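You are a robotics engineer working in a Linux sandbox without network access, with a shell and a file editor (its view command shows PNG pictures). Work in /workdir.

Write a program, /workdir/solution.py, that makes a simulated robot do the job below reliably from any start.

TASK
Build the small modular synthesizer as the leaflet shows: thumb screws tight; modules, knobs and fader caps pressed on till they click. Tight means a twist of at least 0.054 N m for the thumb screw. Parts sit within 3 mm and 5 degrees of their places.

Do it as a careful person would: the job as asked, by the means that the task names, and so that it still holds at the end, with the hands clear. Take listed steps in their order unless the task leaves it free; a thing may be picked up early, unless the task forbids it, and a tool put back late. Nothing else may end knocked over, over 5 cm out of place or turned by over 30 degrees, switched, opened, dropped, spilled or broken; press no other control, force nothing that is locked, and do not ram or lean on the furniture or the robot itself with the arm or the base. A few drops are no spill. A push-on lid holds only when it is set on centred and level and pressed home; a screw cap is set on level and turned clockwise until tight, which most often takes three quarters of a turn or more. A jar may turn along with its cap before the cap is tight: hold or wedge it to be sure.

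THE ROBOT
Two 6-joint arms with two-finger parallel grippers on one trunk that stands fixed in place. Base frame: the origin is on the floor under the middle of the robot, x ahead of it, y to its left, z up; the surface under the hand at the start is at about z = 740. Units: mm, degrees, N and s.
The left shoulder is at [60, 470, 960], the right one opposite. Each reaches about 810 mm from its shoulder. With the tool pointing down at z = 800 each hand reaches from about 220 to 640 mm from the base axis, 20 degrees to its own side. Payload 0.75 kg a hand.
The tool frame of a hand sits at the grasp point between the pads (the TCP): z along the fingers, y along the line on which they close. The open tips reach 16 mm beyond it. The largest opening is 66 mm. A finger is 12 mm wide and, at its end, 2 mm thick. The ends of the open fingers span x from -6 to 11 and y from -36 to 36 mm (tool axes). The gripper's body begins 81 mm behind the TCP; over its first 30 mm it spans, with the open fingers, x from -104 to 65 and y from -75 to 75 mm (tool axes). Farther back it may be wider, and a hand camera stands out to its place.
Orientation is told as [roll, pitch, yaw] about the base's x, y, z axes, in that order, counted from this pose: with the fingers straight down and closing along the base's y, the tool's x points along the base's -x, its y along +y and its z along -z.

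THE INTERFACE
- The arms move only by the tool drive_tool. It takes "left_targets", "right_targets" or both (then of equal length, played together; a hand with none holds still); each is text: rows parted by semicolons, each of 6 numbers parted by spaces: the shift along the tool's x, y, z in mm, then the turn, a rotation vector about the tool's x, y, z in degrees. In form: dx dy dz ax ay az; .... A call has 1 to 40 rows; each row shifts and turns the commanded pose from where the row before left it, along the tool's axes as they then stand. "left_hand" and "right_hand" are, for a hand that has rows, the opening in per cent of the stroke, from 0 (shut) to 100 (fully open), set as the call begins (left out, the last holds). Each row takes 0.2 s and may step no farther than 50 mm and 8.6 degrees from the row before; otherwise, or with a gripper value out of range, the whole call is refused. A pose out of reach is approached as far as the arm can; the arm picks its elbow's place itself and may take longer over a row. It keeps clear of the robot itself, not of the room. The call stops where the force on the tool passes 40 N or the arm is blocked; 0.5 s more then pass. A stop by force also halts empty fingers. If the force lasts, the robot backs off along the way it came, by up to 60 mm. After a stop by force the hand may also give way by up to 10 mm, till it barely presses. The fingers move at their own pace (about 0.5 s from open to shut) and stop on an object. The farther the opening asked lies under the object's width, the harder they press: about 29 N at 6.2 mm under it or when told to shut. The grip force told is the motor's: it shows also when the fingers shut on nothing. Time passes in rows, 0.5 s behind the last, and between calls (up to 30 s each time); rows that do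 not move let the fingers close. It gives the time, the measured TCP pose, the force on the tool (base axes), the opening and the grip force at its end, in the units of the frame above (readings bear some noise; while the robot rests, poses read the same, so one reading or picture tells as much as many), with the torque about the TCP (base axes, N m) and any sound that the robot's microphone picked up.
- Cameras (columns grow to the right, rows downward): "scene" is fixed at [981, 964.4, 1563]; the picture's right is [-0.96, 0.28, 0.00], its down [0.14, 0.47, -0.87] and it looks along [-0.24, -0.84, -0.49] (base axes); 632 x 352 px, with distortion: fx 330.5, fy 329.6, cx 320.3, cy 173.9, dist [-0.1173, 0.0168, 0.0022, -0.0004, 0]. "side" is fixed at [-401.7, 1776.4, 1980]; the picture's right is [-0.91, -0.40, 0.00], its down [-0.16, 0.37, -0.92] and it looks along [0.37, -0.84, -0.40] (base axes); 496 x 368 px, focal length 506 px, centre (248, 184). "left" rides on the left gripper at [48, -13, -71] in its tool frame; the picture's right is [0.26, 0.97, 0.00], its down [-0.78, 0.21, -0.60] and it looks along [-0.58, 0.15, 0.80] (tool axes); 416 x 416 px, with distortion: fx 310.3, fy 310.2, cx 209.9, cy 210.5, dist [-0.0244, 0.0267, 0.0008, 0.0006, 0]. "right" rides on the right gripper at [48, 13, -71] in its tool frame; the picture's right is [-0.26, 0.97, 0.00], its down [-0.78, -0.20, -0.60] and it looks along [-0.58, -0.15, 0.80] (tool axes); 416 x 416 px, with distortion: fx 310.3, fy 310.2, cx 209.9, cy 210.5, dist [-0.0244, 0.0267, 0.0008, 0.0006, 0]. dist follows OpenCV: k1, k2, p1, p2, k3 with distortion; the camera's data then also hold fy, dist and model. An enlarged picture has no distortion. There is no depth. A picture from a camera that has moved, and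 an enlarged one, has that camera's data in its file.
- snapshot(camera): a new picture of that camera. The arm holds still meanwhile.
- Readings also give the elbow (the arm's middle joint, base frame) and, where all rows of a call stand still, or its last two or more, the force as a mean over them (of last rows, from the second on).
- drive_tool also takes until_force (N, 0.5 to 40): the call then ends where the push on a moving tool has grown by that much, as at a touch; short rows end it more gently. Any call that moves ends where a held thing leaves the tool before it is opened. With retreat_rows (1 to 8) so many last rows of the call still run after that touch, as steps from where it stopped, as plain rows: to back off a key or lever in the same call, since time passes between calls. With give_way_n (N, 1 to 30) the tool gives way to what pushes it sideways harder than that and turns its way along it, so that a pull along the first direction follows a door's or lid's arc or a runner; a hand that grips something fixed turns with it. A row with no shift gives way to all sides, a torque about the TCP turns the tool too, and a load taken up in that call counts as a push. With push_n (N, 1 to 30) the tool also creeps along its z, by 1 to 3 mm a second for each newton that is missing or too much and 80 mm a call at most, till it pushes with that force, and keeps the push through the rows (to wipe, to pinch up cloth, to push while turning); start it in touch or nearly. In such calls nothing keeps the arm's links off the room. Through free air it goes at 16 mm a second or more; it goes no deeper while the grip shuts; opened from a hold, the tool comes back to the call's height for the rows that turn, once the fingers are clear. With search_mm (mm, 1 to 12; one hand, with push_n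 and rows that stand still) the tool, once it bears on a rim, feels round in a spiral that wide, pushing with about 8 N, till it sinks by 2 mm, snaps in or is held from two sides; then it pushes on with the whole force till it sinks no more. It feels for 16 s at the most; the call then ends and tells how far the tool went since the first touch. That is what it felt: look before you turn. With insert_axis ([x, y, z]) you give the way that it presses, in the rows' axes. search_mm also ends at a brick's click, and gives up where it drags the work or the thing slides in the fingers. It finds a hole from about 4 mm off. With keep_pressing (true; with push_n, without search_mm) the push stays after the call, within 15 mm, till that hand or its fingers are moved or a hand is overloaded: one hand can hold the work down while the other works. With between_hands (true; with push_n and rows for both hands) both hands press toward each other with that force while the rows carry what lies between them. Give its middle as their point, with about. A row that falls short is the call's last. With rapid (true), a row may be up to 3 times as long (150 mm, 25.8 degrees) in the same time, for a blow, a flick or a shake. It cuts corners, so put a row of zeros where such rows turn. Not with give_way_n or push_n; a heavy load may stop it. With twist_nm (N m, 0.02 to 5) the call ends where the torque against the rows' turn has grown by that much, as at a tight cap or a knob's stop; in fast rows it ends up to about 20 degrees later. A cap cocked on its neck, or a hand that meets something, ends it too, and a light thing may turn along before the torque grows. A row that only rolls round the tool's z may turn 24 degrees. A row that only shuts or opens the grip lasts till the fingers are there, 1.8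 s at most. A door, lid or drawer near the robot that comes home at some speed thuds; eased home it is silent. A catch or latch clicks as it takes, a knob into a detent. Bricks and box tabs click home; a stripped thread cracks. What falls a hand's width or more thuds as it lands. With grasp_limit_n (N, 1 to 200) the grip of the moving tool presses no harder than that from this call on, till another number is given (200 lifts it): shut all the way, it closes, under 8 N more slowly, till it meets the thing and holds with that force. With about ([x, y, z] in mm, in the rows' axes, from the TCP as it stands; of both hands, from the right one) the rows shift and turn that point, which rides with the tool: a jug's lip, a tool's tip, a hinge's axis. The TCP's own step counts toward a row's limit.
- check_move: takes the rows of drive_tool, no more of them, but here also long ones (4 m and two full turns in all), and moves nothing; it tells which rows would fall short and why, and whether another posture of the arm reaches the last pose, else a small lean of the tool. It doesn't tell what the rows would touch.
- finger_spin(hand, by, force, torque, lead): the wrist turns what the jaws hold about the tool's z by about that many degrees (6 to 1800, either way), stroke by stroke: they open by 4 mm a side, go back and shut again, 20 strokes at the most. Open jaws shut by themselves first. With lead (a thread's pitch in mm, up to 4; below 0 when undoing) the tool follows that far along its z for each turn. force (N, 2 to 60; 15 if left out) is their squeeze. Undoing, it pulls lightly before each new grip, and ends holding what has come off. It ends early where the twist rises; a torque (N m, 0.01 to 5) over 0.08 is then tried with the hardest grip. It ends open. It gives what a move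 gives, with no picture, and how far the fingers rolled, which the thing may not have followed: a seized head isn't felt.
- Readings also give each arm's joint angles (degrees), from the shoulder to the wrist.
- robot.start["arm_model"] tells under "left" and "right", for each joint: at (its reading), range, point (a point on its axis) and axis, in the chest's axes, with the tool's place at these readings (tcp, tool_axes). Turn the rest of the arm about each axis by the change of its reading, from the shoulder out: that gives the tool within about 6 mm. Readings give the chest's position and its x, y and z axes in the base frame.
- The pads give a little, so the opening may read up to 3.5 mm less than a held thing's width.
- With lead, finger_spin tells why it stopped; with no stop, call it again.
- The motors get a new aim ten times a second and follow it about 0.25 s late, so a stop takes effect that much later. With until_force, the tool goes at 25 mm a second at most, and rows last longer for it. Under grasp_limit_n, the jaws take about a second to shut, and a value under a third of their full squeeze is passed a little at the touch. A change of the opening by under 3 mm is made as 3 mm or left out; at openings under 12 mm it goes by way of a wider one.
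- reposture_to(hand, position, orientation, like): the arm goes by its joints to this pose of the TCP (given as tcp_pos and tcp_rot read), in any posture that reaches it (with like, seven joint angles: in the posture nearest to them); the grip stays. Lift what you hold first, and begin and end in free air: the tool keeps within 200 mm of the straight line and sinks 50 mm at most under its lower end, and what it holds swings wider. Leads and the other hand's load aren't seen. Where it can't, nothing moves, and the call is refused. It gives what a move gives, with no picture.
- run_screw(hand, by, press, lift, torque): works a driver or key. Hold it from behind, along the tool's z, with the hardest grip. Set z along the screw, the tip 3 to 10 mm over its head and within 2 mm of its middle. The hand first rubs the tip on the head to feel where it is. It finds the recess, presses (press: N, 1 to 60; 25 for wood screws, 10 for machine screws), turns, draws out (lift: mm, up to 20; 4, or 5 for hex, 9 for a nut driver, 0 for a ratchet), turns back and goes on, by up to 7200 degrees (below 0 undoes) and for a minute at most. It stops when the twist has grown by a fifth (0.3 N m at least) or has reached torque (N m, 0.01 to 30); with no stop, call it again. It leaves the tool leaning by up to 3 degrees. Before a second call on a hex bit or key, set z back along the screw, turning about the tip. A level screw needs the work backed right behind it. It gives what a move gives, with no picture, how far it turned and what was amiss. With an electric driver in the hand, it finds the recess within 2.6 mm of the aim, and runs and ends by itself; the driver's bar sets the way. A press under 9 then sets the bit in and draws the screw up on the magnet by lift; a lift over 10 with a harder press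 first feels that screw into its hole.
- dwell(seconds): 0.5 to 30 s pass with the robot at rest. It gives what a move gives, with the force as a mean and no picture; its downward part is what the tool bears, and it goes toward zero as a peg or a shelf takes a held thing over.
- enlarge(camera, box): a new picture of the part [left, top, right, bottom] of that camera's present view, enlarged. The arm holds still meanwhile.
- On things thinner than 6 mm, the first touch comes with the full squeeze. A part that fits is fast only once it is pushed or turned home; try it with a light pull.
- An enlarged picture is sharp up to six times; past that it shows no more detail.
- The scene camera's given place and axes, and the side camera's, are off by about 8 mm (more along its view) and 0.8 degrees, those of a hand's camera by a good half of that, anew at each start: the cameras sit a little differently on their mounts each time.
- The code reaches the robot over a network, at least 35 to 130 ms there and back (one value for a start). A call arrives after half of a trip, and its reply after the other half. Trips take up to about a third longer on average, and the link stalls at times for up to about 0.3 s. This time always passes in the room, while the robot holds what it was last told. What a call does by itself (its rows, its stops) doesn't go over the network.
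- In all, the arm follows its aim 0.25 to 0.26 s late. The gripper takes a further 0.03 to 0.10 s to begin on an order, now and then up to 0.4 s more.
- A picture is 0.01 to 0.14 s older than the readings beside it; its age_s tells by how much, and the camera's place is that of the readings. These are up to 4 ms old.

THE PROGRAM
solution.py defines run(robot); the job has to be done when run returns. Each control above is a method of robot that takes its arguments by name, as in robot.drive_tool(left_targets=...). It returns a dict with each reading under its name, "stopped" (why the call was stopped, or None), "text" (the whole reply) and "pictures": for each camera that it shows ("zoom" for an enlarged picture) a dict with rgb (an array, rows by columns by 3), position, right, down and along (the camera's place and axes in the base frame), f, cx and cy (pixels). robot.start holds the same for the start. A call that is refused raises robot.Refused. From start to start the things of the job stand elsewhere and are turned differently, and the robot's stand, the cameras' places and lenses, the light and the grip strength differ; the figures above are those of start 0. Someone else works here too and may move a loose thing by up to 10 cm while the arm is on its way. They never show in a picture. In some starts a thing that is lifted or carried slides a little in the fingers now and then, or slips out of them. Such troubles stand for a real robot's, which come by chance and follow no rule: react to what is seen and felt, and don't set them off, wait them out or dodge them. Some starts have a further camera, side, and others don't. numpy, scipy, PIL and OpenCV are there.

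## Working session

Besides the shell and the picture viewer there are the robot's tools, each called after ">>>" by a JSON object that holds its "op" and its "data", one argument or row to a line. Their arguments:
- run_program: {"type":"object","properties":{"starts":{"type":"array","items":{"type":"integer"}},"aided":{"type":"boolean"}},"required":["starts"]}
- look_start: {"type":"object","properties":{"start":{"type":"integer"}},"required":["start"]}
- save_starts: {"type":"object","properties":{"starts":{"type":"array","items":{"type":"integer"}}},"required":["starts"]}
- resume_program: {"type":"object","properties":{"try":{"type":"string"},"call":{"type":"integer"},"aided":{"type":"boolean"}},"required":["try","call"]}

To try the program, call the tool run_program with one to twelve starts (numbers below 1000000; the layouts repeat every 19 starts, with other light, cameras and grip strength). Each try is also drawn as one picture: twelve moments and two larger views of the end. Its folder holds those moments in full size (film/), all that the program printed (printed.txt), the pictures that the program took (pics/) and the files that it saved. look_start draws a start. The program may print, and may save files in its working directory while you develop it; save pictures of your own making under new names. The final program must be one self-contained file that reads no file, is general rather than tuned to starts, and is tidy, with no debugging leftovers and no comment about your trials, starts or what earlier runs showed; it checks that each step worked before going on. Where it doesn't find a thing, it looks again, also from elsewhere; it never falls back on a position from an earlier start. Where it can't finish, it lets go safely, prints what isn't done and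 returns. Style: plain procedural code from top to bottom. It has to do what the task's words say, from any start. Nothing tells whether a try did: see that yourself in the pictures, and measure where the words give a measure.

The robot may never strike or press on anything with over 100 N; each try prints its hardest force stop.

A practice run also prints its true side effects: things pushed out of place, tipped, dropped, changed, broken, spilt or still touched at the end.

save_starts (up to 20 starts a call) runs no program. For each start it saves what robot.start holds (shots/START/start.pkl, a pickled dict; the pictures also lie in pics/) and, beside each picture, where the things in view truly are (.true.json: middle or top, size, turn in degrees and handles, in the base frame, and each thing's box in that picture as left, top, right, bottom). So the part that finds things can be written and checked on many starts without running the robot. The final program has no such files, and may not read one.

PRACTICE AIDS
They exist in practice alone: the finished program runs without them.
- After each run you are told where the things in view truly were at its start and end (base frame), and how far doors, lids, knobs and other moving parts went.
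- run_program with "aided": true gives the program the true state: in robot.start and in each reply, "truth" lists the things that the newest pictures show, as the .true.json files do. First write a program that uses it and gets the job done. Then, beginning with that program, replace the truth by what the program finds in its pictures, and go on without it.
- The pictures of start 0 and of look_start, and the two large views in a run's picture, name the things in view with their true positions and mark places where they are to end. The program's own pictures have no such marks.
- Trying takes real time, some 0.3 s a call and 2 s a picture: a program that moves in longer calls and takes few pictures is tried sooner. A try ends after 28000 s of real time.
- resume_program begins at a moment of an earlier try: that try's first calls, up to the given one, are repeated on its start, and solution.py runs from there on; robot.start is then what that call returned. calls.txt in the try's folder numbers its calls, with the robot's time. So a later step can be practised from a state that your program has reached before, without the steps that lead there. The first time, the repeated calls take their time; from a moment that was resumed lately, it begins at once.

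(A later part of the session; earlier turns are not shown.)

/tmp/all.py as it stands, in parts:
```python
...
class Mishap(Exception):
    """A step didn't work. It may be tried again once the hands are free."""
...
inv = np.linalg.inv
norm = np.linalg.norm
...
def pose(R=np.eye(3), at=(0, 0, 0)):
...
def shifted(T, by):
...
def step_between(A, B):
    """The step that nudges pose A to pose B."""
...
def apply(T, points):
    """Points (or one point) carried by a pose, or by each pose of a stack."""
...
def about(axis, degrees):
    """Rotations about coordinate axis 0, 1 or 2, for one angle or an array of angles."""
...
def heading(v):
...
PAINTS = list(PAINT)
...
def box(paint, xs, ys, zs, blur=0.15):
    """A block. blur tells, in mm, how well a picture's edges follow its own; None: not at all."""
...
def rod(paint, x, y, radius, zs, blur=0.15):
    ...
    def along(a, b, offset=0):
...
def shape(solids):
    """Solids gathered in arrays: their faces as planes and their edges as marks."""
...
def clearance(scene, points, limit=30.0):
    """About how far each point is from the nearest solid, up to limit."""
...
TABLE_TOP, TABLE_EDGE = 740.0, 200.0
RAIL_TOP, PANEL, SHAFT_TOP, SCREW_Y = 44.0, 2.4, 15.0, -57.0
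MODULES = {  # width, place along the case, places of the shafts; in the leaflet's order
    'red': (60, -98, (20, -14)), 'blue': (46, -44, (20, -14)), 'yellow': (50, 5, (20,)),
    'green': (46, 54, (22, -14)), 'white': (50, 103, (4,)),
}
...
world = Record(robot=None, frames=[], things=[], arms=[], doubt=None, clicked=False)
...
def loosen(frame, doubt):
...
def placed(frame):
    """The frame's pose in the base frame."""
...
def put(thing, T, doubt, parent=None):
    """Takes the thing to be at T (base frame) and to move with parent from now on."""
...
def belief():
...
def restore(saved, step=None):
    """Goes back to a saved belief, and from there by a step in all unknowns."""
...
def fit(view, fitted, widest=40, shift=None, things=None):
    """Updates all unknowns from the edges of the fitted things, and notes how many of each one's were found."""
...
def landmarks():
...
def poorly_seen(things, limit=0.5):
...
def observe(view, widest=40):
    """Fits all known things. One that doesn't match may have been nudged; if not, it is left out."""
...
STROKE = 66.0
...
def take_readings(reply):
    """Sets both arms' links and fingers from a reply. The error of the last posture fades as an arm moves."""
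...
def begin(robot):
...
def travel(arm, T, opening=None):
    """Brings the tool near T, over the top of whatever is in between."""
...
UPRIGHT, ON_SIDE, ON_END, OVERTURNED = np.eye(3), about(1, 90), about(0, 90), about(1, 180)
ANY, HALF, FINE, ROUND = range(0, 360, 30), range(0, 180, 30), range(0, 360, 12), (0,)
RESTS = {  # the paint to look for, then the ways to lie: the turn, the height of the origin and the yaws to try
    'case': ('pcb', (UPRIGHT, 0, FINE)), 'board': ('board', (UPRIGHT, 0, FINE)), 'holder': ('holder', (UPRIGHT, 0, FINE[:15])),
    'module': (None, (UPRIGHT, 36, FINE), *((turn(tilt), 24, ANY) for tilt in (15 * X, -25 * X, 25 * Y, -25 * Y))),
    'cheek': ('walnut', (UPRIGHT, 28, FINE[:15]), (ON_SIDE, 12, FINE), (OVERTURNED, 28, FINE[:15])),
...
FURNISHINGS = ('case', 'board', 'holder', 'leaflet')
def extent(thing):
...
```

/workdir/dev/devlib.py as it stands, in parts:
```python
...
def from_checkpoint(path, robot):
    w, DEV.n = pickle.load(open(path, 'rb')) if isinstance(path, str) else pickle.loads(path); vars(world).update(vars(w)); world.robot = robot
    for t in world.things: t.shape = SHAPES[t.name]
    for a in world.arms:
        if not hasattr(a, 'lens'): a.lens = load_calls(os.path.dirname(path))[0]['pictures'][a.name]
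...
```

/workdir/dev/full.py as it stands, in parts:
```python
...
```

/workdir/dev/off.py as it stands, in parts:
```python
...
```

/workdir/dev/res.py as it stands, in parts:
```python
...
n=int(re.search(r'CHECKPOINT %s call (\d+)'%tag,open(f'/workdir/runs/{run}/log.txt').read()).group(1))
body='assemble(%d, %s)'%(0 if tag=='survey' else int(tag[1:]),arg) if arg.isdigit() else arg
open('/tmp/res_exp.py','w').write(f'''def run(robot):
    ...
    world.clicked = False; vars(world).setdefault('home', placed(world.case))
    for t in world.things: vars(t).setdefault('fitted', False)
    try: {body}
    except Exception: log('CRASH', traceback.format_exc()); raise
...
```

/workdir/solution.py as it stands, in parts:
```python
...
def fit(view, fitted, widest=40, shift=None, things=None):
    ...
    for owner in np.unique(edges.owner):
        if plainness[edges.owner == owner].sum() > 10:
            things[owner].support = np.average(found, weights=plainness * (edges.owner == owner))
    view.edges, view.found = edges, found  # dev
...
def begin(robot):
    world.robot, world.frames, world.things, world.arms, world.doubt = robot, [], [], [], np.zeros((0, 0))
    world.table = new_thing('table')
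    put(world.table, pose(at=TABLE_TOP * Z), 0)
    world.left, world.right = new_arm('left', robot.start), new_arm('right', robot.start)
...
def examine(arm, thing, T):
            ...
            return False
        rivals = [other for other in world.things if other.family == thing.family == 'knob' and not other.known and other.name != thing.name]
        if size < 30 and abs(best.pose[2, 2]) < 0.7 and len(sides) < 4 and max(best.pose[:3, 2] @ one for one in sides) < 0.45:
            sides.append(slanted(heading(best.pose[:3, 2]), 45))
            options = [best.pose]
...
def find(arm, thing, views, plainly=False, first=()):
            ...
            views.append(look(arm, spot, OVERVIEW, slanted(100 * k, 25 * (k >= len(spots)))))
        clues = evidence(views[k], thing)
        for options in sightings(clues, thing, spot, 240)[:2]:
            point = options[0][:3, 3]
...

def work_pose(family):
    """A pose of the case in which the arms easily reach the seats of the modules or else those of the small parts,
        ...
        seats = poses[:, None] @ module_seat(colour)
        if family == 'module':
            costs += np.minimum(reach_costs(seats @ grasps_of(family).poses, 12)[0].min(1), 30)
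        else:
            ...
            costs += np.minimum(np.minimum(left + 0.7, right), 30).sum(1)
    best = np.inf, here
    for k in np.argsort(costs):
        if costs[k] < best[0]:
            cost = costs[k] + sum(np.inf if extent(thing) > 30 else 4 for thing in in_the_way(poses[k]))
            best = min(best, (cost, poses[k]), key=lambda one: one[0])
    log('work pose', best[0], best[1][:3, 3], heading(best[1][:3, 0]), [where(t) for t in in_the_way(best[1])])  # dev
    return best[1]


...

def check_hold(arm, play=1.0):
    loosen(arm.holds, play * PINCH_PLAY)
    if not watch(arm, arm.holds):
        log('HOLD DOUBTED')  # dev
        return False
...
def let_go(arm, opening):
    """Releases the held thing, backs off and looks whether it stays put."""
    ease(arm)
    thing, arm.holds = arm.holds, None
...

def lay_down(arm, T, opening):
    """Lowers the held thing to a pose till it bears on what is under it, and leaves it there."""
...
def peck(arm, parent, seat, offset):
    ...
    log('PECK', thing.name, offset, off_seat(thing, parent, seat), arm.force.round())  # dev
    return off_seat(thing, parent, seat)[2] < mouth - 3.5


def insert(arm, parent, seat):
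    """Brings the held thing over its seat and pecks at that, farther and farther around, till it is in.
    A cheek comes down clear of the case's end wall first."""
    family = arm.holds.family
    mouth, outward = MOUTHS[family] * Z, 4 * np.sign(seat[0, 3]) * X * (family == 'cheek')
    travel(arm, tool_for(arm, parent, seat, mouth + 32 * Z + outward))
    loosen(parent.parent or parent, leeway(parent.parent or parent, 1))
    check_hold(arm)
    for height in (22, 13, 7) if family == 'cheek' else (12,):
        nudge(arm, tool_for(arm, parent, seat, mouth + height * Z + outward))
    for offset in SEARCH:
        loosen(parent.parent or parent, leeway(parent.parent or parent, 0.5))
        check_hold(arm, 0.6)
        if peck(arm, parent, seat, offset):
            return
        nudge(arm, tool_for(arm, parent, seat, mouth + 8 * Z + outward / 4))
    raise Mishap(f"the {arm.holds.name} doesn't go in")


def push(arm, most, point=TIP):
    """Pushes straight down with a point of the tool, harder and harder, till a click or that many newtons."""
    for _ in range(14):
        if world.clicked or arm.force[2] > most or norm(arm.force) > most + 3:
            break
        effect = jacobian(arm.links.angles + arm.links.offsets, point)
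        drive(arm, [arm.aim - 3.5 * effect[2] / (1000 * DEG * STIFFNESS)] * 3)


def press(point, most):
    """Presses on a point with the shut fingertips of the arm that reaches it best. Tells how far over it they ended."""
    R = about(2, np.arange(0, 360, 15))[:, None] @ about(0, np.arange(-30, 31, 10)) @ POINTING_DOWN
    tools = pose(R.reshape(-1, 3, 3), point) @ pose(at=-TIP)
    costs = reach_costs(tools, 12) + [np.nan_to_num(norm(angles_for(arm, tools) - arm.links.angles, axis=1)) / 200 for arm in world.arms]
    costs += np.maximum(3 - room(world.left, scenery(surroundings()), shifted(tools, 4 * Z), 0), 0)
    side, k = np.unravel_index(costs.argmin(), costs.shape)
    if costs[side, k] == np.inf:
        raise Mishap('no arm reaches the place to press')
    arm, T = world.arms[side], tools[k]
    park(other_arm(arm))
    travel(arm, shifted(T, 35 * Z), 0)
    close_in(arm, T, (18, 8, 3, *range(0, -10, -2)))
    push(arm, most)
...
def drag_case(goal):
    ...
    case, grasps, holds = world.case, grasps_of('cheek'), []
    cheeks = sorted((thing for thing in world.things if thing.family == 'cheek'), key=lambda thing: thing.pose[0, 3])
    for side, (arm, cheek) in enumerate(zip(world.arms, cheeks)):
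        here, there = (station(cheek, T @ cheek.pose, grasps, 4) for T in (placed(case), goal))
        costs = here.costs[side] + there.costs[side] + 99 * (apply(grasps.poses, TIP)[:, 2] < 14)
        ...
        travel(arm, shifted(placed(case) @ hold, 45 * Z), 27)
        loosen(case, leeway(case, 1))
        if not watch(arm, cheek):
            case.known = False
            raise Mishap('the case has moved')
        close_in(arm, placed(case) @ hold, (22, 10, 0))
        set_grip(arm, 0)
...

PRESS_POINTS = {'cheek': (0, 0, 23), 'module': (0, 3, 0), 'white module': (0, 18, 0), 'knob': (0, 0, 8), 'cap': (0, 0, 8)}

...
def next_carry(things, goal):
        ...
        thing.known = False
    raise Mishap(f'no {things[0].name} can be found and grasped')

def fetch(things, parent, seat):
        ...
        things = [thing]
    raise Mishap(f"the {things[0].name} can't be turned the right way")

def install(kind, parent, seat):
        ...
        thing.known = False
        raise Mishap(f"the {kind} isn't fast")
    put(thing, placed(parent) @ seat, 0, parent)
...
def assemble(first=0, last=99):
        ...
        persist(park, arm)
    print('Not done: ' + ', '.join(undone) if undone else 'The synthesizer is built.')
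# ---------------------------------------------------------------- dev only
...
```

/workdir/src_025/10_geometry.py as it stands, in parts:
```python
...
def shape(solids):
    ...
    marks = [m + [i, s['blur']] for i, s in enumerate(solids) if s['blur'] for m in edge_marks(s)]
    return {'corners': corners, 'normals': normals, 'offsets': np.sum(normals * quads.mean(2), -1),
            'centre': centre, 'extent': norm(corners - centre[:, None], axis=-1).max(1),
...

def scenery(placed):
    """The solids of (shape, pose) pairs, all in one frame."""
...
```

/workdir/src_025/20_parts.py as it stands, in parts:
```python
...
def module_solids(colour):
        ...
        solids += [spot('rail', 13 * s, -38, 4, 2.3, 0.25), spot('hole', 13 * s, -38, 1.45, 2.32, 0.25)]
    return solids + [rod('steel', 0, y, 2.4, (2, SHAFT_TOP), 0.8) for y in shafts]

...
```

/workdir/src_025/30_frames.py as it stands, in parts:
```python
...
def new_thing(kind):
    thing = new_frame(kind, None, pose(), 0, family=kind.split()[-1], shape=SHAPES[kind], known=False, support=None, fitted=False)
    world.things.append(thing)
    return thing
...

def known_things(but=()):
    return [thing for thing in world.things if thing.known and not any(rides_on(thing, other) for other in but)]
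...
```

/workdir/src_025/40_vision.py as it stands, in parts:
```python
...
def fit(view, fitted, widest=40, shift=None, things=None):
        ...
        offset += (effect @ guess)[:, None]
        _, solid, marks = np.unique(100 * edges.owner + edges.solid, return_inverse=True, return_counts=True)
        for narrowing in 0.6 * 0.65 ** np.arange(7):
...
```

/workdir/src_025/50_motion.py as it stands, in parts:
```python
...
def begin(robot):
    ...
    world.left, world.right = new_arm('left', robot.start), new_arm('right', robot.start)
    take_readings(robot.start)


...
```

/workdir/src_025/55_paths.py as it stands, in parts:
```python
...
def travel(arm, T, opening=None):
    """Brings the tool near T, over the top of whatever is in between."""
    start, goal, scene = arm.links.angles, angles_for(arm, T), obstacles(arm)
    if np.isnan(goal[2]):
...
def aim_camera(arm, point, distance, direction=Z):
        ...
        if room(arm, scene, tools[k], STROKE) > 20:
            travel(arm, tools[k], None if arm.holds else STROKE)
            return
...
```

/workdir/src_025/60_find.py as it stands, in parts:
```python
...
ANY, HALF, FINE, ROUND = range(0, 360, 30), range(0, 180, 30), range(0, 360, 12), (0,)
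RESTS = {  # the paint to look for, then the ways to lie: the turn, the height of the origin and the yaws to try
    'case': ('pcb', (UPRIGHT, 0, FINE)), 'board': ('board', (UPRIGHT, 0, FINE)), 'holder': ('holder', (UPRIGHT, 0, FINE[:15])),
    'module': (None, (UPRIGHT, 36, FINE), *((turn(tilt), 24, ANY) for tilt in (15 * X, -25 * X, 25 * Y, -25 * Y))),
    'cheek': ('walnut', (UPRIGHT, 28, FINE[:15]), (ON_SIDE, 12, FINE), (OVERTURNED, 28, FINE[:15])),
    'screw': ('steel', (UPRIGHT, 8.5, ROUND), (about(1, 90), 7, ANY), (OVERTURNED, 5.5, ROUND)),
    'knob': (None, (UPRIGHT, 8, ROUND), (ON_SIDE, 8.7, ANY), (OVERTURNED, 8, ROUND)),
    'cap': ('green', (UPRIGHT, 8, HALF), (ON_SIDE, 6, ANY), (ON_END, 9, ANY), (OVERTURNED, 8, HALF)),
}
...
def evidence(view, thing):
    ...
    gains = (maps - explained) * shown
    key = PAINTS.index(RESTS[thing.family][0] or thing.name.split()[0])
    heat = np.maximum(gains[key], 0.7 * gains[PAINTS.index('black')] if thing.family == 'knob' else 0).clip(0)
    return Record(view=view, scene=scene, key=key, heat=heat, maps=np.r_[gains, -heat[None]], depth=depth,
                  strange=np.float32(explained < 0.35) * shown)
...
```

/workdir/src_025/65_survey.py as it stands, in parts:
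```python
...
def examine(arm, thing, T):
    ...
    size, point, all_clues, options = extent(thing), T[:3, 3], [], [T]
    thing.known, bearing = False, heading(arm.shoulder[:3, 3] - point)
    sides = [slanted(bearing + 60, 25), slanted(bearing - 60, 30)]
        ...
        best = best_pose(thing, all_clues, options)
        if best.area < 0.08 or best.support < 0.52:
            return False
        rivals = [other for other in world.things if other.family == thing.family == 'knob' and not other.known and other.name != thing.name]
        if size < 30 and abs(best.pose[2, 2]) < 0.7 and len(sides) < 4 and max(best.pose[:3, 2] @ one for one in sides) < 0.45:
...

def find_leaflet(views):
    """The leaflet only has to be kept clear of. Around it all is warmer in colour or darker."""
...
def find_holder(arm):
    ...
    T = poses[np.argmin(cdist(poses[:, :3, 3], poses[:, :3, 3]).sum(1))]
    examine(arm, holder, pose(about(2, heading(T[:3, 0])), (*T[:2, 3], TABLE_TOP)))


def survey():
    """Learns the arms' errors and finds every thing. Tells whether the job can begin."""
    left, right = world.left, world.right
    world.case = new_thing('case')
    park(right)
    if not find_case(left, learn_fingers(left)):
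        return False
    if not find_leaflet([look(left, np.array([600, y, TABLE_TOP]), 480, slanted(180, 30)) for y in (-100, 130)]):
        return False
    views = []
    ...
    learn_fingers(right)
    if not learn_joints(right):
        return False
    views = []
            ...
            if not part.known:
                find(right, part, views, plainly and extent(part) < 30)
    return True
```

```bash
cd /workdir && cat dev/sub.py && python3 - <<'E'
exec(open('dev/sub.py').read())
sub('10',"""    return {'corners': corners, 'normals': normals, 'offsets': np.sum(normals * quads.mean(2), -1),""",
"""    return {'solids': solids, 'corners': corners, 'normals': normals, 'offsets': np.sum(normals * quads.mean(2), -1),""")
sub('10',"def scenery(placed):",'''def joined(form, other, at):
    return shape(form['solids'] + [{**solid, 'corners': solid['corners'] + at} for solid in other['solids']])


def scenery(placed):''')
sub('20',"""    return solids + [rod('steel', 0, y, 2.4, (2, SHAFT_TOP), 0.8) for y in shafts]""",
"""    if colour == 'white':  # its black lettering
        solids.append(box('paper', (-17, 17), (37, 47.8), (0, 0.02), None))
    return solids + [rod('steel', 0, y, 2.4, (2, SHAFT_TOP), 0.8) for y in shafts]""")
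sub('30',"known=False, support=None, fitted=False)","known=False,\n                      support=None, missed=False, seat=None)")
sub('40',"100 * edges.owner","1000 * edges.owner")
redef('40','observe','''def observe(view):
    """Fits all known things. One that doesn't match may have been nudged; if not, it is left out and noted as missed."""
    saved, things = belief(), landmarks()
    fit(view, things)
    doubted, missing = poorly_seen(things), []
    for _ in range(2 if doubted else 0):
        restore(saved)
        for thing in doubted:
            if thing not in missing:
                loosen(thing, (2, 0.3, 2, 1, 6, 1) if is_held(thing) else np.minimum(leeway(thing, 3), (3, 3, 0.3, 0.5, 0.5, 3)))
        fit(view, [thing for thing in things if thing not in missing])
        missing = poorly_seen(doubted, 0.6)
        if not missing:
            break
    for thing in things:
        if thing.support is not None:
            thing.missed = thing.support < 0.38


def refit(view, thing):
    """Tries whether a thing fits far better some mm away, on its ground or between the fingers that hold it."""
    saved, T, second = belief(), thing.pose, Z if is_held(thing) else Y
    doubt = (1.5, 0.3, 1.5, 1, 4, 1) if is_held(thing) else leeway(thing, 1.5) * [1, 1, 0.2, 0.2, 0.2, 1]
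    fits = [(max(thing.support + 0.2, 0.6), False, saved)]
    for a, b in itertools.product(range(-10, 11, 5), repeat=2):
        restore(saved)
        put(thing, placed(thing.parent) @ shifted(T, a * X + b * second), doubt, thing.parent)
        fit(view, [thing])
        fits.append(((thing.support or 0) - norm((thing.pose - T)[:3, 3]) / 200, True, belief()))
    _, better, best = max(fits, key=lambda one: one[0])
    restore(best)
    thing.missed &= not better
    log('REFIT', thing.name, better, round(_, 2), step_between(T, thing.pose))  # dev
''')
sub('30',"def known_things(but=()):",'''def is_held(thing):
    return any(thing.parent is arm.tool for arm in world.arms)


def named(kind):
    return [thing for thing in world.things if thing.name == kind]


def known_things(but=()):''')
sub('50',"    take_readings(robot.start)\n","    take_readings(robot.dwell(seconds=0.5))\n")
sub('55','''    """Brings the tool near T, over the top of whatever is in between."""
''','''    """Brings the tool near T, over the top of whatever is in between. An empty hand takes an opening on the way."""
    opening = None if arm.holds else opening
''')
sub('55',"travel(arm, tools[k], None if arm.holds else STROKE)","travel(arm, tools[k], STROKE)")
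sub('60',"RESTS = {  # the paint to look for,","RESTS = {  # the paints to look for,")
sub('60',"""    'case': ('pcb', (UPRIGHT, 0, FINE)), 'board': ('board', (UPRIGHT, 0, FINE)), 'holder': ('holder', (UPRIGHT, 0, FINE[:15])),
    'module': (None,""","""    'case': (['pcb', 'red', 'blue', 'yellow', 'green'], (UPRIGHT, 0, FINE)),
    'board': (['board'], (UPRIGHT, 0, FINE)), 'holder': (['holder'], (UPRIGHT, 0, FINE[:15])),
    'module': (MODULES,""")
sub('60',"'cheek': ('walnut',","'cheek': (['walnut'],")
sub('60',"'screw': ('steel',","'screw': (['steel'],")
sub('60',"'knob': (None,","'knob': (MODULES,")
sub('60',"'cap': ('green',","'cap': (['green'],")
sub('60',"""    key = PAINTS.index(RESTS[thing.family][0] or thing.name.split()[0])
    heat = np.maximum(gains[key],""","""    keys = [k for k in set(thing.shape['paint']) if PAINTS[k] in RESTS[thing.family][0]]
    heat = np.maximum(gains[keys].max(0),""")
sub('60',"key=key,","key=keys[0],")
sub('65',"""        if best.area < 0.08 or best.support < 0.52:
            return False
""","""        sunk = thing.family == 'screw' and clearance(all_clues[0].scene, best.pose[:3, 3]) < 3.5
        if sunk or best.area < 0.08 or best.support < (0.44 if thing.family == 'screw' else 0.52):
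            return False
""")
sub('65',"""    thing.known, bearing = False, heading(""","""    thing.known, thing.missed, bearing = False, False, heading(""")
sub('65',"def find_leaflet(views):",'''def find_moved():
    """Looks for the furnishings that were missed at their places. What stood on one is taken to have gone along."""
    for base in [thing for thing in world.things if thing.family in FURNISHINGS and thing.missed]:
        outer = base.shape['corners'][0].max(0)[:2]
        load = [thing for thing in known_things([world.table]) if thing.parent is None and thing.family not in FURNISHINGS
                and np.all(abs((inv(placed(base)) @ placed(thing))[:2, 3]) < outer)]
        for thing in load:
            put(thing, placed(thing), 0, base)
        found = find_again(base)
        log('FOUND AGAIN', found, where(base))  # dev
        for thing in load:
            put(thing, placed(thing), leeway(thing, 1.5))
        base.known, base.missed = True, base is world.case and not found
    if world.case.missed:
        raise Mishap('the case is lost')


def settle(thing):
    """Takes a loose thing that is seen a little over or under its ground to rest on it."""
    T = placed(thing)
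    gap = apply(T, thing.shape['marks'][:, :3])[:, 2].min() - ground(scenery(surroundings([thing])), T[:3, 3] + 5 * Z)
    if abs(gap) < 4.5:
        thing.pose = shifted(thing.pose, -gap * Z)


def find_leaflet(views):''')
sub('65',"""    examine(arm, holder, pose(about(2, heading(T[:3, 0])), (*T[:2, 3], TABLE_TOP)))
""","""    T = pose(about(2, heading(T[:3, 0])), (*T[:2, 3], TABLE_TOP))
    if not examine(arm, holder, T):
        put(holder, T, leeway(holder, 5))
""")
sub('65','''    """Learns the arms' errors and finds every thing. Tells whether the job can begin."""
''','''    """Learns the arms' errors and finds every thing."""
''')
sub('65',"""    if not find_case(left, learn_fingers(left)):
        return False""","""    if not find_case(left, learn_fingers(left)):
        raise Mishap('the case is not found')""")
sub('65',"""for y in (-100, 130)]):
        return False""","""for y in (-100, 130)]):
        raise Mishap('the leaflet is not found')""")
sub('65',"""    if not learn_joints(right):
        return False""","""    if not learn_joints(right):
        raise Mishap('the two arms see the case at different places')""")
sub('65',"""                find(right, part, views, plainly and extent(part) < 30)
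    return True
""","""                find(right, part, views, plainly and extent(part) < 30)
""")
E
```

```text
def sub(p,a,b):
    import glob
    p=glob.glob('/workdir/src/%s*'%p)[0] if '/' not in str(p) else p
    s=open(p).read(); assert s.count(a)==1,(p,s.count(a),a); open(p,'w').write(s.replace(a,b))
def redef(p,name,text):
    import glob,re
    p=glob.glob('/workdir/src/%s*'%p)[0]; s=open(p).read(); a=s.index('def %s('%name); b=s.find('\n\n\n',a)
    open(p,'w').write(s[:a]+text.strip('\n')+(s[b:] if b>0 else '\n'))
```

```bash
cd /workdir && python3 - <<'E'
exec(open('dev/sub.py').read())
sub('65',"""        clues = evidence(views[k], thing)
""","""        if thing.family not in FURNISHINGS:
            find_moved()
        clues = evidence(views[k], thing)
""")
redef('80','watch','''def watch(arm, thing, point=None):
    """Updates the model from a picture taken where the arm is, a close one of a small thing or of a point.
    Tells whether the thing may be where it is thought to be."""
    view = picture(arm, placed(thing)[:3, 3] if extent(thing) < 30 else point, 90)
    observe(view)
    for doubted in poorly_seen([world.case] + [thing] * (thing is not world.case), 0.66):
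        refit(view, doubted)
    log_watch(arm, thing, view)  # dev
    return not thing.missed


def watch_case(arm, point=None):
    loosen(world.case, leeway(world.case, 1.5))
    if not watch(arm, world.case, point):
        raise Mishap('the case has moved')
''')
redef('80','check_hold','''def check_hold(arm, play=1.0):
    loosen(arm.holds, play * PINCH_PLAY)
    return watch(arm, arm.holds)
''')
sub('80','''    """Releases the held thing, backs off and looks whether it stays put."""
''','')
sub('80',"""    return off_seat(thing, parent, seat)[2] < mouth - 3.5
""","""    return world.clicked or bears(arm) and off_seat(thing, parent, seat)[2] < mouth - 3.5
""")
redef('80','insert','''def insert(arm, parent, seat):
    """Brings the held thing over its seat and pecks at that, farther and farther around. Tells whether it went in.
    A cheek comes down clear of the case's end wall first."""
    family, doubts = arm.holds.family, 0
    mouth, outward = MOUTHS[family] * Z, 4 * np.sign(seat[0, 3]) * X * (family == 'cheek')
    for _ in range(3):
        travel(arm, tool_for(arm, parent, seat, mouth + 32 * Z + outward))
        loosen(parent, leeway(parent, 1))
        check_hold(arm)
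        if not parent.missed:
            break
        find_moved()
    for height in (22, 13, 7) if family == 'cheek' else (12,):
        nudge(arm, tool_for(arm, parent, seat, mouth + height * Z + outward))
    for offset in SEARCH:
        loosen(parent, leeway(parent, 0.5))
        doubts += not check_hold(arm, 0.6) or parent.missed
        if doubts > 2:
            break
        if peck(arm, parent, seat, offset):
            return True
        nudge(arm, tool_for(arm, parent, seat, mouth + 8 * Z + outward / 4))
    return False


def set_down(arm, T, opening):
    """Leaves the held thing at a pose for the time being; an upright screw in a hole of the rack."""
    thing, board = arm.holds, named('board')[0]
    if thing.family == 'screw' and T[2, 2] > 0.9:
        insert(arm, board, inv(placed(board)) @ T)
    else:
        lower(arm, T)
    let_go(arm, opening)
    thing.known = watch(arm, thing)
''')
redef('80','lay_down','''def lower(arm, T):
    """Brings the held thing to a pose from above, till it bears on what is under it."""
    thing = arm.holds
    travel(arm, shifted(T @ inv(thing.pose), 25 * Z))
    check_hold(arm)
    for height in (12, *np.arange(4, -12, -2.5)):
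        nudge(arm, shifted(T @ inv(thing.pose), height * Z))
        if bears(arm):
            break
    log('LAID', step_between(T, placed(thing)))  # dev
''')
sub('80','''    """Presses on a point with the shut''','''    """Presses on a point of the case with the shut''')
sub('80',"tools = pose(R.reshape(-1, 3, 3), point) @ pose(at=-TIP)","tools = placed(world.case) @ pose(R.reshape(-1, 3, 3), point) @ pose(at=-TIP)")
sub('80',"""    arm, T = world.arms[side], tools[k]
    park(other_arm(arm))
    travel(arm, shifted(T, 35 * Z), 0)
""","""    arm, on_case = world.arms[side], inv(placed(world.case)) @ tools[k]
    park(other_arm(arm))
    travel(arm, shifted(tools[k], 35 * Z), 0)
    watch_case(arm)
    T = placed(world.case) @ on_case
""")
redef('80','tighten','''def stroke(arm, screw, head, slowly):
    """Grips a screw's head and turns it by up to nearly a turn. Tells whether it stopped the wrist or rolled out of the grip."""
    roll(arm, -160)
    put(screw, placed(screw), (0.3, 0.3, 1, 0.5, 0.5, 0), world.case)
    watch_case(arm, placed(screw)[:3, 3])
    axis = np.array([2.6 if slowly else 1.2, 0, TIP[2]])
    level = about(2, heading(-placed(arm.tool)[:3, 0])) @ POINTING_DOWN
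    creep(arm, pose(level, apply(placed(world.case), head)) @ pose(at=-axis), 0.8, axis, 4)
    set_grip(arm, 6.5)
    if arm.width < 9.5:
        screw.known = False
        raise Mishap('the screw is not between the fingers')
    reply = roll(arm, -5, 4, twist_nm=0.07) if slowly else roll(arm, 160, twist_nm=0.05)
    resisted = 'torque' in (reply['stopped'] or '') or arm.width < 9.5
    log('STROKE', arm.name, arm.links.angles[5].round(), int(resisted), arm.width, off_seat(screw, world.case, screw.seat))  # dev
    set_grip(arm, 24)
    return resisted


def tighten(screw):
    """Turns a screw in. Once it resists, two slow strokes have to meet 0.07 N m. Tells whether they did."""
    head = apply(screw.seat, -2 * Z)
    tools = pose(about(2, np.arange(0, 360, 10)) @ POINTING_DOWN, apply(placed(world.case), head) + TIP * Z)
    costs = reach_costs(tools, 0) + [np.nan_to_num(abs(angles_for(arm, tools)[:, 5] + 140)) / 100 + norm(miss_of(arm, tools[0])) / 1500
                                     for arm in world.arms]
    side, k = np.unravel_index(costs.argmin(), costs.shape)
    if costs[side, k] == np.inf:
        raise Mishap('no arm reaches the screw')
    arm, on_case, stops = world.arms[side], inv(placed(world.case)) @ tools[k], 0
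    park(other_arm(arm))
    travel(arm, shifted(tools[k], 35 * Z), 26)
    watch_case(arm)
    close_in(arm, placed(world.case) @ on_case, (18, 8))
    for _ in range(16):
        stops = stops + 1 if stroke(arm, screw, head, stops > 0) else 0
        if stops == 3:
            break
    rise(arm, 40)
    return stops == 3
''')
sub('80',"""    cheeks = sorted((thing for thing in world.things if thing.family == 'cheek'), key=lambda thing: thing.pose[0, 3])
""","""    cheeks = sorted(named('cheek'), key=lambda cheek: cheek.seat[0, 3])
""")
sub('80',"T @ cheek.pose, grasps","T @ cheek.seat, grasps")
sub('80',"""        loosen(case, leeway(case, 1))
        if not watch(arm, cheek):
            case.known = False
            raise Mishap('the case has moved')
""","""        watch_case(arm)
""")
sub('75',"""    with little to clear away first. The arm on whose side these lie is preferred.\"\"\"""","""    with nothing in the way there. The arm on whose side these lie is preferred.\"\"\"""")
sub('75',"""    best = np.inf, here
    for k in np.argsort(costs):
        if costs[k] < best[0]:
            cost = costs[k] + sum(np.inf if extent(thing) > 30 else 4 for thing in in_the_way(poses[k]))
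            best = min(best, (cost, poses[k]), key=lambda one: one[0])
    log('work pose', best[0], best[1][:3, 3], heading(best[1][:3, 0]), [where(t) for t in in_the_way(best[1])])  # dev
    return best[1]
""","""    best = next(k for k in np.argsort(costs) if k == 0 or not in_the_way(poses[k]))
    log('work pose', costs[best], costs.min(), poses[best][:3, 3], heading(poses[best][:3, 0]))  # dev
    return poses[best]
""")
E
cat > src/90_job.py <<'E'
# ---------------------------------------------------------------- the job

PRESS_POINTS = {'cheek': (0, 0, 23), 'module': (0, 3, 0), 'white module': (0, 18, 0), 'knob': (0, 0, 8), 'cap': (0, 0, 8)}


def leaflet_steps():
    """Each part with its seat on the case, in the leaflet's order."""
    steps = [('cheek', pose(at=(141 * s, 0, 31))) for s in (1, -1)]
    steps += [(colour + ' module', module_seat(colour)) for colour in MODULES]
    steps += [('screw', module_seat(colour) @ pose(at=(0, SCREW_Y, 8.5))) for colour in MODULES]
    for colour in sorted(MODULES, key=lambda colour: colour == 'green'):
        steps += [('cap' if colour == 'green' else colour + ' knob', module_seat(colour) @ pose(at=(0, y, 10))) for y in MODULES[colour][2]]
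    return steps


def sits(thing, seat, height):
    """Whether a thing is known to be on a seat, no higher than that over it."""
    shift = off_seat(thing, world.case, seat)[:3]
    return thing.known and norm(shift[:2]) < 3 and shift[2] < height and angle_between(placed(thing)[:3, 2], Z) < 3 + 150 / extent(thing)


def next_carry(things, seat):
    """The handiest of some like things, and how to carry it toward a seat."""
    goal = placed(world.case) @ seat
    for thing in sorted((thing for thing in things if thing.known), key=lambda thing: norm((placed(thing) - goal)[:3, 3]) - 500 * placed(thing)[2, 2]):
        put(thing, placed(thing), leeway(thing, 0.7))
        settle(thing)
        carry = plan(thing, goal)
        if carry:
            return thing, carry
    for thing in things:
        thing.known = False
    raise Mishap(f'no {things[0].name} can be found and grasped')


def find_lost(things):
    find_moved()
    for thing in things:
        if not thing.known:
            find_again(thing)


def fetch(things, seat):
    """Gets one of some like things into a hand, grasped so that it can go on a seat; on the way it may be set down."""
    for _ in range(8):
        thing, carry = next_carry(things, seat)
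        target = inv(placed(world.case)) @ carry.target
        if pick_up(thing, carry):
            if carry.final:
                return thing, carry, target
            set_down(carry.arm, carry.target, carry.release)
            things = [thing]
        find_lost(things)
    raise Mishap(f"the {things[0].name} can't be turned the right way")


def set_on(things, seat):
    """Sets one of some like things on a seat, unless one is there already, and gives that one."""
    case, height = world.case, MOUTHS[things[0].family] - 2
    find_lost(things)
    for thing in things:
        thing.seat = None
        if sits(thing, seat, height):
            return thing
    thing, carry, target = fetch(things, seat)
    if not insert(carry.arm, case, target):
        raise Mishap(f"the {thing.name} doesn't go in")
    if thing.family in ('knob', 'cap'):
        push(carry.arm, 16, thing.pose[:3, 3])
    let_go(carry.arm, carry.release)
    put(thing, placed(case) @ shifted(target, 5 * Z * (thing.family == 'screw')), leeway(thing, 1), case)
    loosen(case, leeway(case, 1))
    thing.known = watch(carry.arm, thing) or world.clicked
    log('LEFT', thing.name, off_seat(thing, case, target), world.clicked)  # dev
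    find_moved()
    if not (world.clicked or sits(thing, seat, height) or find_again(thing) and sits(thing, seat, height)):
        raise Mishap(f"the {thing.name} isn't on its seat")
    return thing


def install(kind, seat):
    """Sets a loose thing of a kind on its seat and makes it fast. From then on it is a part of the case."""
    case = world.case
    thing = set_on([thing for thing in named(kind) if thing.seat is None or thing.seat is seat], seat)
    put(thing, placed(thing), leeway(thing, 1), case)
    thing.seat, point = seat, PRESS_POINTS.get(kind, PRESS_POINTS.get(thing.family))
    if kind == 'screw':
        fast = tighten(thing) and sits(thing, seat, 3)
    elif kind == 'cheek':
        fast = abs(press(apply(seat, point), 12)) < 4
    else:
        for most in (30, 33):
            if not world.clicked:
                press(apply(seat, point), most)
        fast = world.clicked
    thing.known = False
    if not fast:
        raise Mishap(f"the {kind} isn't fast")
    case.shape = joined(case.shape, thing.shape, seat[:3, 3])


def move_case(goal):
    find_moved()
    if norm(step_between(placed(world.case), goal)) > 20 and not in_the_way(goal):
        drag_case(goal)


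def bring_case_near(for_modules):
    """Slides the case to where it is best worked on, unless it still is there."""
    find_moved()
    if for_modules not in world.work_poses or norm(step_between(placed(world.case), world.work_poses[for_modules])) > 35:
        world.work_poses[for_modules] = work_pose(for_modules)
        move_case(world.work_poses[for_modules])


def free_hand(arm):
    """Puts back what the hand still holds, opens it and lifts it clear."""
    thing = arm.holds
    if thing and arm.width < 2:
        put(thing, placed(thing), 0)
        arm.holds, thing.known = None, False
    drive(arm, [arm.links.angles])
    if arm.holds:
        rise(arm, 35)
        set_down(arm, arm.taken_from, arm.width + 9)
    elif placed(arm.tool)[2, 3] < SAFE_HEIGHT:
        set_grip(arm, arm.width + 9)
        rise(arm, 50)


def works(step, *arguments):
    """Carries out a step and tells whether it went without a mishap."""
    try:
        step(*arguments)
    except (Mishap, world.robot.Refused) as trouble:
        print('Mishap:', trouble)
        log('MISHAP', trouble)  # dev
        return False
    return True


def persist(tries, step, *arguments):
    """Tries a step till it works, and frees the hands after each mishap."""
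    for _ in range(tries):
        if works(step, *arguments):
            return True
        for arm in world.arms:
            any(works(free_hand, arm) for _ in range(3))
    return False


def assemble(steps):
    """Takes steps off the list as they are done, till one doesn't work in several tries."""
    failures = 0
    while steps and failures < 6:
        kind, seat = steps[0]
        log('STEP', 20 - len(steps), kind)  # dev
        if kind != 'cheek':
            persist(2, bring_case_near, kind.endswith('module'))
        failures = 0 if persist(1, install, kind, seat) else failures + 1
        if not failures:
            del steps[0]
            checkpoint('s%d' % (20 - len(steps)))  # dev


def run(robot):
    steps = leaflet_steps()
    for _ in range(3):
        begin(robot)
        if persist(1, survey):
            world.home = placed(world.case)
            checkpoint('survey')  # dev
            assemble(steps)
            break
    finish(steps)


def finish(steps):
    """Puts the synthesizer back where the case stood, takes the hands away and tells what is left to do."""
    if all(kind != 'cheek' for kind, _ in steps):
        persist(3, move_case, world.home)
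    for arm in world.arms:
        persist(2, park, arm)
    print('Not done: ' + ', '.join(kind for kind, _ in steps) if steps else 'The synthesizer is built.')
E
python3 - <<'E'
exec(open('dev/sub.py').read())
sub('75',"def work_pose(family):","def work_pose(for_modules):")
sub('75',"        if family == 'module':","        if for_modules:")
sub('75',"grasps_of(family).poses","grasps_of('module').poses")
sub('50',"    world.table = new_thing('table')\n","    world.table, world.work_poses = new_thing('table'), {}\n")
E
python3 build.py final && python3 -m pyflakes solution.py; cat build.py
```

```text
1902 lines
#!/usr/bin/env python3
"""build.py [experiment.py | final]: writes solution.py"""
import glob,sys
src=''.join(open(f).read() for f in sorted(glob.glob('/workdir/src/*.py')))
if sys.argv[1:]==['final']: src=''.join(l for l in src.splitlines(True) if not l.rstrip().endswith('# dev')).rstrip()+'\n'
else: src+=open('/workdir/dev/devlib.py').read()+''.join(open(f).read() for f in sys.argv[1:])
open('/workdir/solution.py','w').write(src); compile(src,'solution.py','exec'); print(len(src.splitlines()),'lines')
python3.13: No module named pyflakes
```

```bash
cd /workdir && python3 - <<'E'
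exec(open('dev/sub.py').read())
sub('65',"""        rivals = [other for other in world.things if other.family == thing.family == 'knob' and not other.known and other.name != thing.name]
""","""        rivals = [other for other in world.things
                  if other.family == thing.family == 'knob' and other.name != thing.name and not other.known and other.seat is None]
""")
sub('40',"""        if plainness[edges.owner == owner].sum() > 10:
""","""        things[owner].marks = plainness[edges.owner == owner].sum()
        if things[owner].marks > 10:
""")
sub('40',"""    saved, T, second = belief(), thing.pose, Z if is_held(thing) else Y
""","""    saved, T, marks, second = belief(), thing.pose, thing.marks, Z if is_held(thing) else Y
""")
sub('40',"((thing.support or 0) - norm(","((thing.support or 0) * min(thing.marks / (0.8 * marks), 1) - norm(")
sub('dev/devlib.py',"""    for t in world.things: t.shape = SHAPES[t.name]
""","""    vars(world).setdefault('work_poses', {})
    for t in world.things:
        t.shape = SHAPES[t.name]; vars(t).setdefault('missed', False); vars(t).setdefault('seat', None)
        if vars(t).pop('fitted', False): t.seat, t.known = inv(placed(world.case)) @ placed(t), False
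        if t.seat is not None: world.case.shape = joined(world.case.shape, t.shape, t.seat[:3, 3])
""")
sub('dev/res.py',"""body='assemble(%d, %s)'%(0 if tag=='survey' else int(tag[1:]),arg) if arg.isdigit() else arg""",
"""body='steps = leaflet_steps()[%d:%s]; assemble(steps); %s'%(0 if tag=='survey' else int(tag[1:]),arg,'finish(steps)' if arg=='99' else '') if arg.isdigit() else arg""")
sub('dev/res.py',"""    for t in world.things: vars(t).setdefault('fitted', False)
""","")
E
cat > dev/lint.py <<'E'
import ast,builtins,sys
src=open('/workdir/solution.py').read(); tree=ast.parse(src)
top={n.id for s in tree.body if not isinstance(s,(ast.FunctionDef,ast.ClassDef)) for n in ast.walk(s) if isinstance(n,ast.Name) and isinstance(n.ctx,ast.Store)}
top|={s.name for s in tree.body if isinstance(s,(ast.FunctionDef,ast.ClassDef))}|{a.asname or a.name for s in ast.walk(tree) if isinstance(s,(ast.Import,ast.ImportFrom)) for a in s.names}
used={n.id for n in ast.walk(tree) if isinstance(n,ast.Name) and isinstance(n.ctx,ast.Load)}
for f in tree.body:
    if isinstance(f,ast.FunctionDef):
        st={n.id for n in ast.walk(f) if isinstance(n,ast.Name) and isinstance(n.ctx,ast.Store)}|{n.arg for n in ast.walk(f) if isinstance(n,ast.arg)}|{n.name for n in ast.walk(f) if isinstance(n,(ast.FunctionDef,ast.ExceptHandler)) and n is not f}
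        ld={n.id for n in ast.walk(f) if isinstance(n,ast.Name) and isinstance(n.ctx,ast.Load)}
        for n in ld-st-top-set(dir(builtins)): print('UNDEFINED',f.name,n)
        for n in st-ld-{'_',None}: print('unused local',f.name,n)
print('unused top',top-used-{'run'}); print('longest',max(map(len,src.splitlines())))
E
python3 build.py final && python3 dev/lint.py
cat > /tmp/h3.py <<'E'
import os,sys
exec(open('/workdir/dev/off.py').read()); DEV.save=False
for blob in pickle.load(open(f'/tmp/holds_025_start26.pkl','rb'))[17:]:
    w,view,side,before=pickle.loads(blob); vars(world).update(vars(w)); arm=getattr(world,side)
    for t in world.things:
        t.shape = SHAPES[t.name]; t.missed=False; t.seat=None
        if t.fitted: t.seat, t.known = inv(placed(world.case)) @ placed(t), False; world.case.shape = joined(world.case.shape, t.shape, t.seat[:3, 3])
    picture=lambda *a:view
    t0=time.time(); print(watch(arm,arm.holds), time.time()-t0)
    world.case.pose=shifted(world.case.pose,(9,-7,0)); t0=time.time(); loosen(world.case,leeway(world.case,1.5)); print(watch(arm,world.case), time.time()-t0)
E
python3 /tmp/h3.py
```

```text
1904 lines
unused top set()
longest 151
True 0.0762786865234375
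True 1.8593366146087646
True 0.8788478374481201
True 2.937281847000122
True 0.02794647216796875
True 0.027395248413085938
.01 -1.  ]
   0.0 REFIT case True 0.89 [-8.53  6.84 -0.    0.   -0.   -0.05]
   0.0 view 2 watch case:0.09 white_knob:0.73
   0.0        case [345.8   5.7 739.8] yaw -49.8 tilt 0.0 in tool [ 27.65 101.11  90.26] [ 0.02 -0.02 -1.  ]
   0.0 REFIT cap True 0.85 [-9.81  0.34 -2.16 -0.33  0.15  1.04]
   0.0 view 3 watch finger_1:1.00 case:0.84 board:1.00 cap:0.17
   0.0        cap [403.2 -29.9 838.6] yaw -50.6 tilt 0.3 in tool [-10.63   0.34  -3.01] [-0.01 -0.01 -1.  ]
   0.0 REFIT case True 0.83 [-8.65  6.91 -0.    0.    0.   -0.07]
   0.0 view 4 watch finger_1:1.00 case:0.08 board:1.00 cap:0.85
   0.0        case [345.6   5.5 739.9] yaw -49.6 tilt 0.1 in tool [ 55.   -19.72  95.2 ] [-0.01 -0.01 -1.  ]
   0.0 view 5 watch cap:0.92
   0.0        cap [248.3 -91.5 769.5] yaw -130.6 tilt 89.9 in tool [-0.05  0.2  -2.58] [-1.    0.01  0.01]
   0.0 view 6 watch cap:0.92
   0.0        case [353.9  -1.4 740.1] yaw -49.5 tilt 0.1 in tool [ 25.36 137.05  25.01] [-0.02 -0.01 -1.  ]
```

```bash
cd /workdir && python3 build.py dev/full.py && cp -r src src_026 && (nohup sh -c 'for i in $(seq 1 20); do sleep 120; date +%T; top -bn1 | sed -n "3p;8,12p" | cut -c1-90; done' > /tmp/mon.txt 2>&1 &)
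```

```text
2030 lines
```

>>> {"op": "run_program", "data": {
  "starts": [55,34,28]
}}

```text
start 55: the program ran to its end; ended at 1219 s after 785 calls; force stops 0; side effects: none; picture: runs/026_start55/film.png
truly, at the start (base frame, mm): small synthesizer case middle [420.0, -11.0, 762.0], turned -97.0 degrees; walnut cheek middle [438.0, -305.0, 772.0], turned 0.0 degrees; walnut cheek middle [571.0, -286.0, 748.0], turned -9.0 degrees; oscillator module middle [329.0, 279.0, 773.0], turned 15.0 degrees; filter module middle [457.0, 314.0, 773.0], turned 15.0 degrees; envelope module middle [519.0, 330.0, 773.0], turned 15.0 degrees; mixer module middle [262.0, 261.0, 773.0], turned 15.0 degrees; output module middle [395.0, 297.0, 773.0], turned 15.0 degrees; thumb screw middle [403.0, -383.0, 755.0], turned 61.0 degrees; red topped knob middle [316.0, -318.0, 757.0], turned -8.0 degrees; blue topped knob middle [262.0, -273.0, 757.0], turned -117.0 degrees; blue topped knob middle [320.0, -230.0, 757.0], turned -90.0 degrees; yellow topped knob middle [320.0, -380.0, 757.0], turned -90.0 degrees; white topped knob middle [275.0, -186.0, 748.0], turned -174.0 degrees; green fader cap middle [429.0, -421.0, 748.0], turned -95.0 degrees; green fader cap middle [320.0, -280.0, 757.0], turned -90.0 degrees
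truly, at the end (base frame, mm): small synthesizer case middle [420.0, -11.0, 762.0], turned -97.0 degrees; walnut cheek middle [403.0, -150.0, 771.0], turned 83.0 degrees; walnut cheek middle [571.0, -286.0, 748.0], turned -9.0 degrees; oscillator module middle [329.0, 279.0, 773.0], turned 15.0 degrees; filter module middle [457.0, 314.0, 773.0], turned 15.0 degrees; envelope module middle [519.0, 330.0, 773.0], turned 15.0 degrees; mixer module middle [262.0, 261.0, 773.0], turned 15.0 degrees; output module middle [395.0, 297.0, 773.0], turned 15.0 degrees; thumb screw middle [352.0, -222.0, 755.0], turned 35.0 degrees; thumb screw middle [402.0, -383.0, 755.0], turned 61.0 degrees; thumb screw middle [398.0, -300.0, 755.0], turned 42.0 degrees; thumb screw middle [348.0, -361.0, 755.0], turned 149.0 degrees; red topped knob middle [316.0, -318.0, 757.0], turned -8.0 degrees; blue topped knob middle [320.0, -230.0, 757.0], turned -90.0 degrees; yellow topped knob middle [320.0, -380.0, 757.0], turned -90.0 degrees; white topped knob middle [275.0, -186.0, 748.0], turned -174.0 degrees
Mishap: no cheek can be found and grasped
Mishap: no cheek can be found and grasped
Mishap: no cheek can be found and grasped
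Mishap: no cheek can be found and grasped
Mishap: no cheek can be found and grasped
Mishap: no cheek can be found and grasped
Not done: cheek, red module, blue module, yellow module, green module, white module, screw, screw, screw, screw, screw, red knob, red knob, blue knob, blue knob, yellow knob, white knob, cap, cap

start 34: the program ran to its end; ended at 2855 s after 1755 calls; force stops 0; side effects: skiff case on the floor; skiff cheek0 on the floor; skiff cheek1 on the floor; picture: runs/026_start34/film.png
truly, at the start (base frame, mm): small synthesizer case middle [542.0, -68.0, 762.0], turned -103.0 degrees; walnut cheek middle [538.0, -355.0, 772.0], turned 0.0 degrees; walnut cheek middle [668.0, -433.0, 763.0], turned -149.0 degrees; oscillator module middle [430.0, 187.0, 773.0], turned -2.0 degrees; filter module middle [563.0, 183.0, 773.0], turned -2.0 degrees; envelope module middle [627.0, 181.0, 773.0], turned -2.0 degrees; mixer module middle [361.0, 189.0, 773.0], turned -2.0 degrees; output module middle [499.0, 185.0, 773.0], turned -2.0 degrees; thumb screw middle [475.0, -283.0, 763.0], turned -90.0 degrees; thumb screw middle [475.0, -319.0, 763.0], turned -90.0 degrees; thumb screw middle [501.0, -309.0, 756.0], turned -157.0 degrees; thumb screw middle [503.0, -398.0, 756.0], turned -159.0 degrees; thumb screw middle [502.0, -348.0, 756.0], turned 24.0 degrees; red topped knob middle [365.0, -330.0, 757.0], turned -90.0 degrees; red topped knob middle [438.0, -370.0, 757.0], turned -41.0 degrees; blue topped knob middle [365.0, -430.0, 757.0], turned -90.0 degrees
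truly, at the end (base frame, mm): small synthesizer case middle [399.0, -133.0, 22.0], turned 103.0 degrees; walnut cheek middle [506.0, 71.0, 42.0], turned 0.0 degrees; walnut cheek middle [432.0, -269.0, 31.0], turned 103.0 degrees; oscillator module middle [430.0, 187.0, 773.0], turned -2.0 degrees; filter module middle [563.0, 183.0, 773.0], turned -2.0 degrees; envelope module middle [627.0, 181.0, 773.0], turned -2.0 degrees; mixer module middle [361.0, 189.0, 773.0], turned -2.0 degrees; output module middle [499.0, 185.0, 773.0], turned -2.0 degrees; thumb screw middle [499.0, -396.0, 755.0], turned 126.0 degrees; thumb screw middle [500.0, -350.0, 755.0], turned -65.0 degrees; red topped knob middle [363.0, -330.0, 757.0], turned -90.0 degrees; red topped knob middle [436.0, -370.0, 757.0], turned -40.0 degrees; blue topped knob middle [363.0, -430.0, 757.0], turned -90.0 degrees; blue topped knob middle [442.0, -276.0, 757.0], turned -101.0 degrees; yellow topped knob middle [418.0, -430.0, 757.0], turned -90.0 degrees; green fader cap middle [352.0, -467.0, 746.0], turned 60.0 degrees
Mishap: the cheek isn't fast
Mishap: the case is lost
Mishap: the case is lost
Mishap: the case is lost
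Mishap: the case is lost
Mishap: the case is lost
Mishap: the case is lost
Mishap: the case is lost
Mishap: the case is lost
Mishap: the case is lost
Mishap: the case is lost
Mishap: the case is lost
Mishap: the case is lost
Mishap: the case is lost
Mishap: the case is lost
Mishap: the case is lost
Mishap: the case is lost
Mishap: the case is lost
Mishap: the case is lost
Mishap: the case is lost
Not done: red module, blue module, yellow module, green module, white module, screw, screw, screw, screw, screw, red knob, red knob, blue knob, blue knob, yellow knob, white knob, cap, cap

start 28: the program ran to its end; ended at 1658 s after 1142 calls; force stops 0; side effects: none; picture: runs/026_start28/film.png
truly, at the start (base frame, mm): small synthesizer case middle [492.0, 144.0, 762.0], turned -87.0 degrees; walnut cheek middle [488.0, -155.0, 772.0], turned 0.0 degrees; walnut cheek middle [621.0, -158.0, 763.0], turned 15.0 degrees; oscillator module middle [376.0, 406.0, 773.0], turned 3.0 degrees; filter module middle [508.0, 412.0, 773.0], turned 3.0 degrees; envelope module middle [596.0, 512.0, 759.0], turned -88.0 degrees; mixer module middle [307.0, 403.0, 773.0], turned 3.0 degrees; output module middle [444.0, 409.0, 773.0], turned 3.0 degrees; thumb screw middle [446.0, -76.0, 756.0], turned 155.0 degrees; thumb screw middle [455.0, -216.0, 756.0], turned -131.0 degrees; thumb screw middle [457.0, -116.0, 756.0], turned -141.0 degrees; thumb screw middle [425.0, -191.0, 763.0], turned -90.0 degrees; thumb screw middle [425.0, -227.0, 763.0], turned -90.0 degrees; red topped knob middle [302.0, -154.0, 757.0], turned 0.0 degrees; red topped knob middle [370.0, -180.0, 757.0], turned -90.0 degrees; blue topped knob middle [310.0, -264.0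, 748.0], turned 106.0 degrees
truly, at the end (base frame, mm): small synthesizer case middle [484.0, 146.0, 762.0], turned -88.0 degrees; walnut cheek middle [490.0, 5.0, 771.0], turned -88.0 degrees; walnut cheek middle [480.0, 286.0, 771.0], turned 92.0 degrees; oscillator module middle [481.0, 243.0, 783.0], turned -88.0 degrees; filter module middle [483.0, 189.0, 783.0], turned -88.0 degrees; envelope module middle [485.0, 141.0, 783.0], turned -88.0 degrees; mixer module middle [486.0, 92.0, 783.0], turned -87.0 degrees; output module middle [488.0, 43.0, 783.0], turned -88.0 degrees; thumb screw middle [439.0, -80.0, 755.0], turned -159.0 degrees; thumb screw middle [429.0, 90.0, 788.0], turned -154.0 degrees; thumb screw middle [428.0, 139.0, 788.0], turned -8.0 degrees; thumb screw middle [424.0, 241.0, 788.0], turned -19.0 degrees; thumb screw middle [426.0, 187.0, 788.0], turned -137.0 degrees; red topped knob middle [297.0, -154.0, 757.0], turned -1.0 degrees; red topped knob middle [365.0, -181.0, 757.0], turned -91.0 degrees; blue topped knob middle [310.0, -266.0, 748.0], turned 107.0 degrees
Mishap: the red module slipped out of the fingers
Mishap: no screw can be found and grasped
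Mishap: no screw can be found and grasped
Mishap: no screw can be found and grasped
Mishap: no screw can be found and grasped
Mishap: no screw can be found and grasped
Mishap: no screw can be found and grasped
Not done: screw, red knob, red knob, blue knob, blue knob, yellow knob, white knob, cap, cap
```

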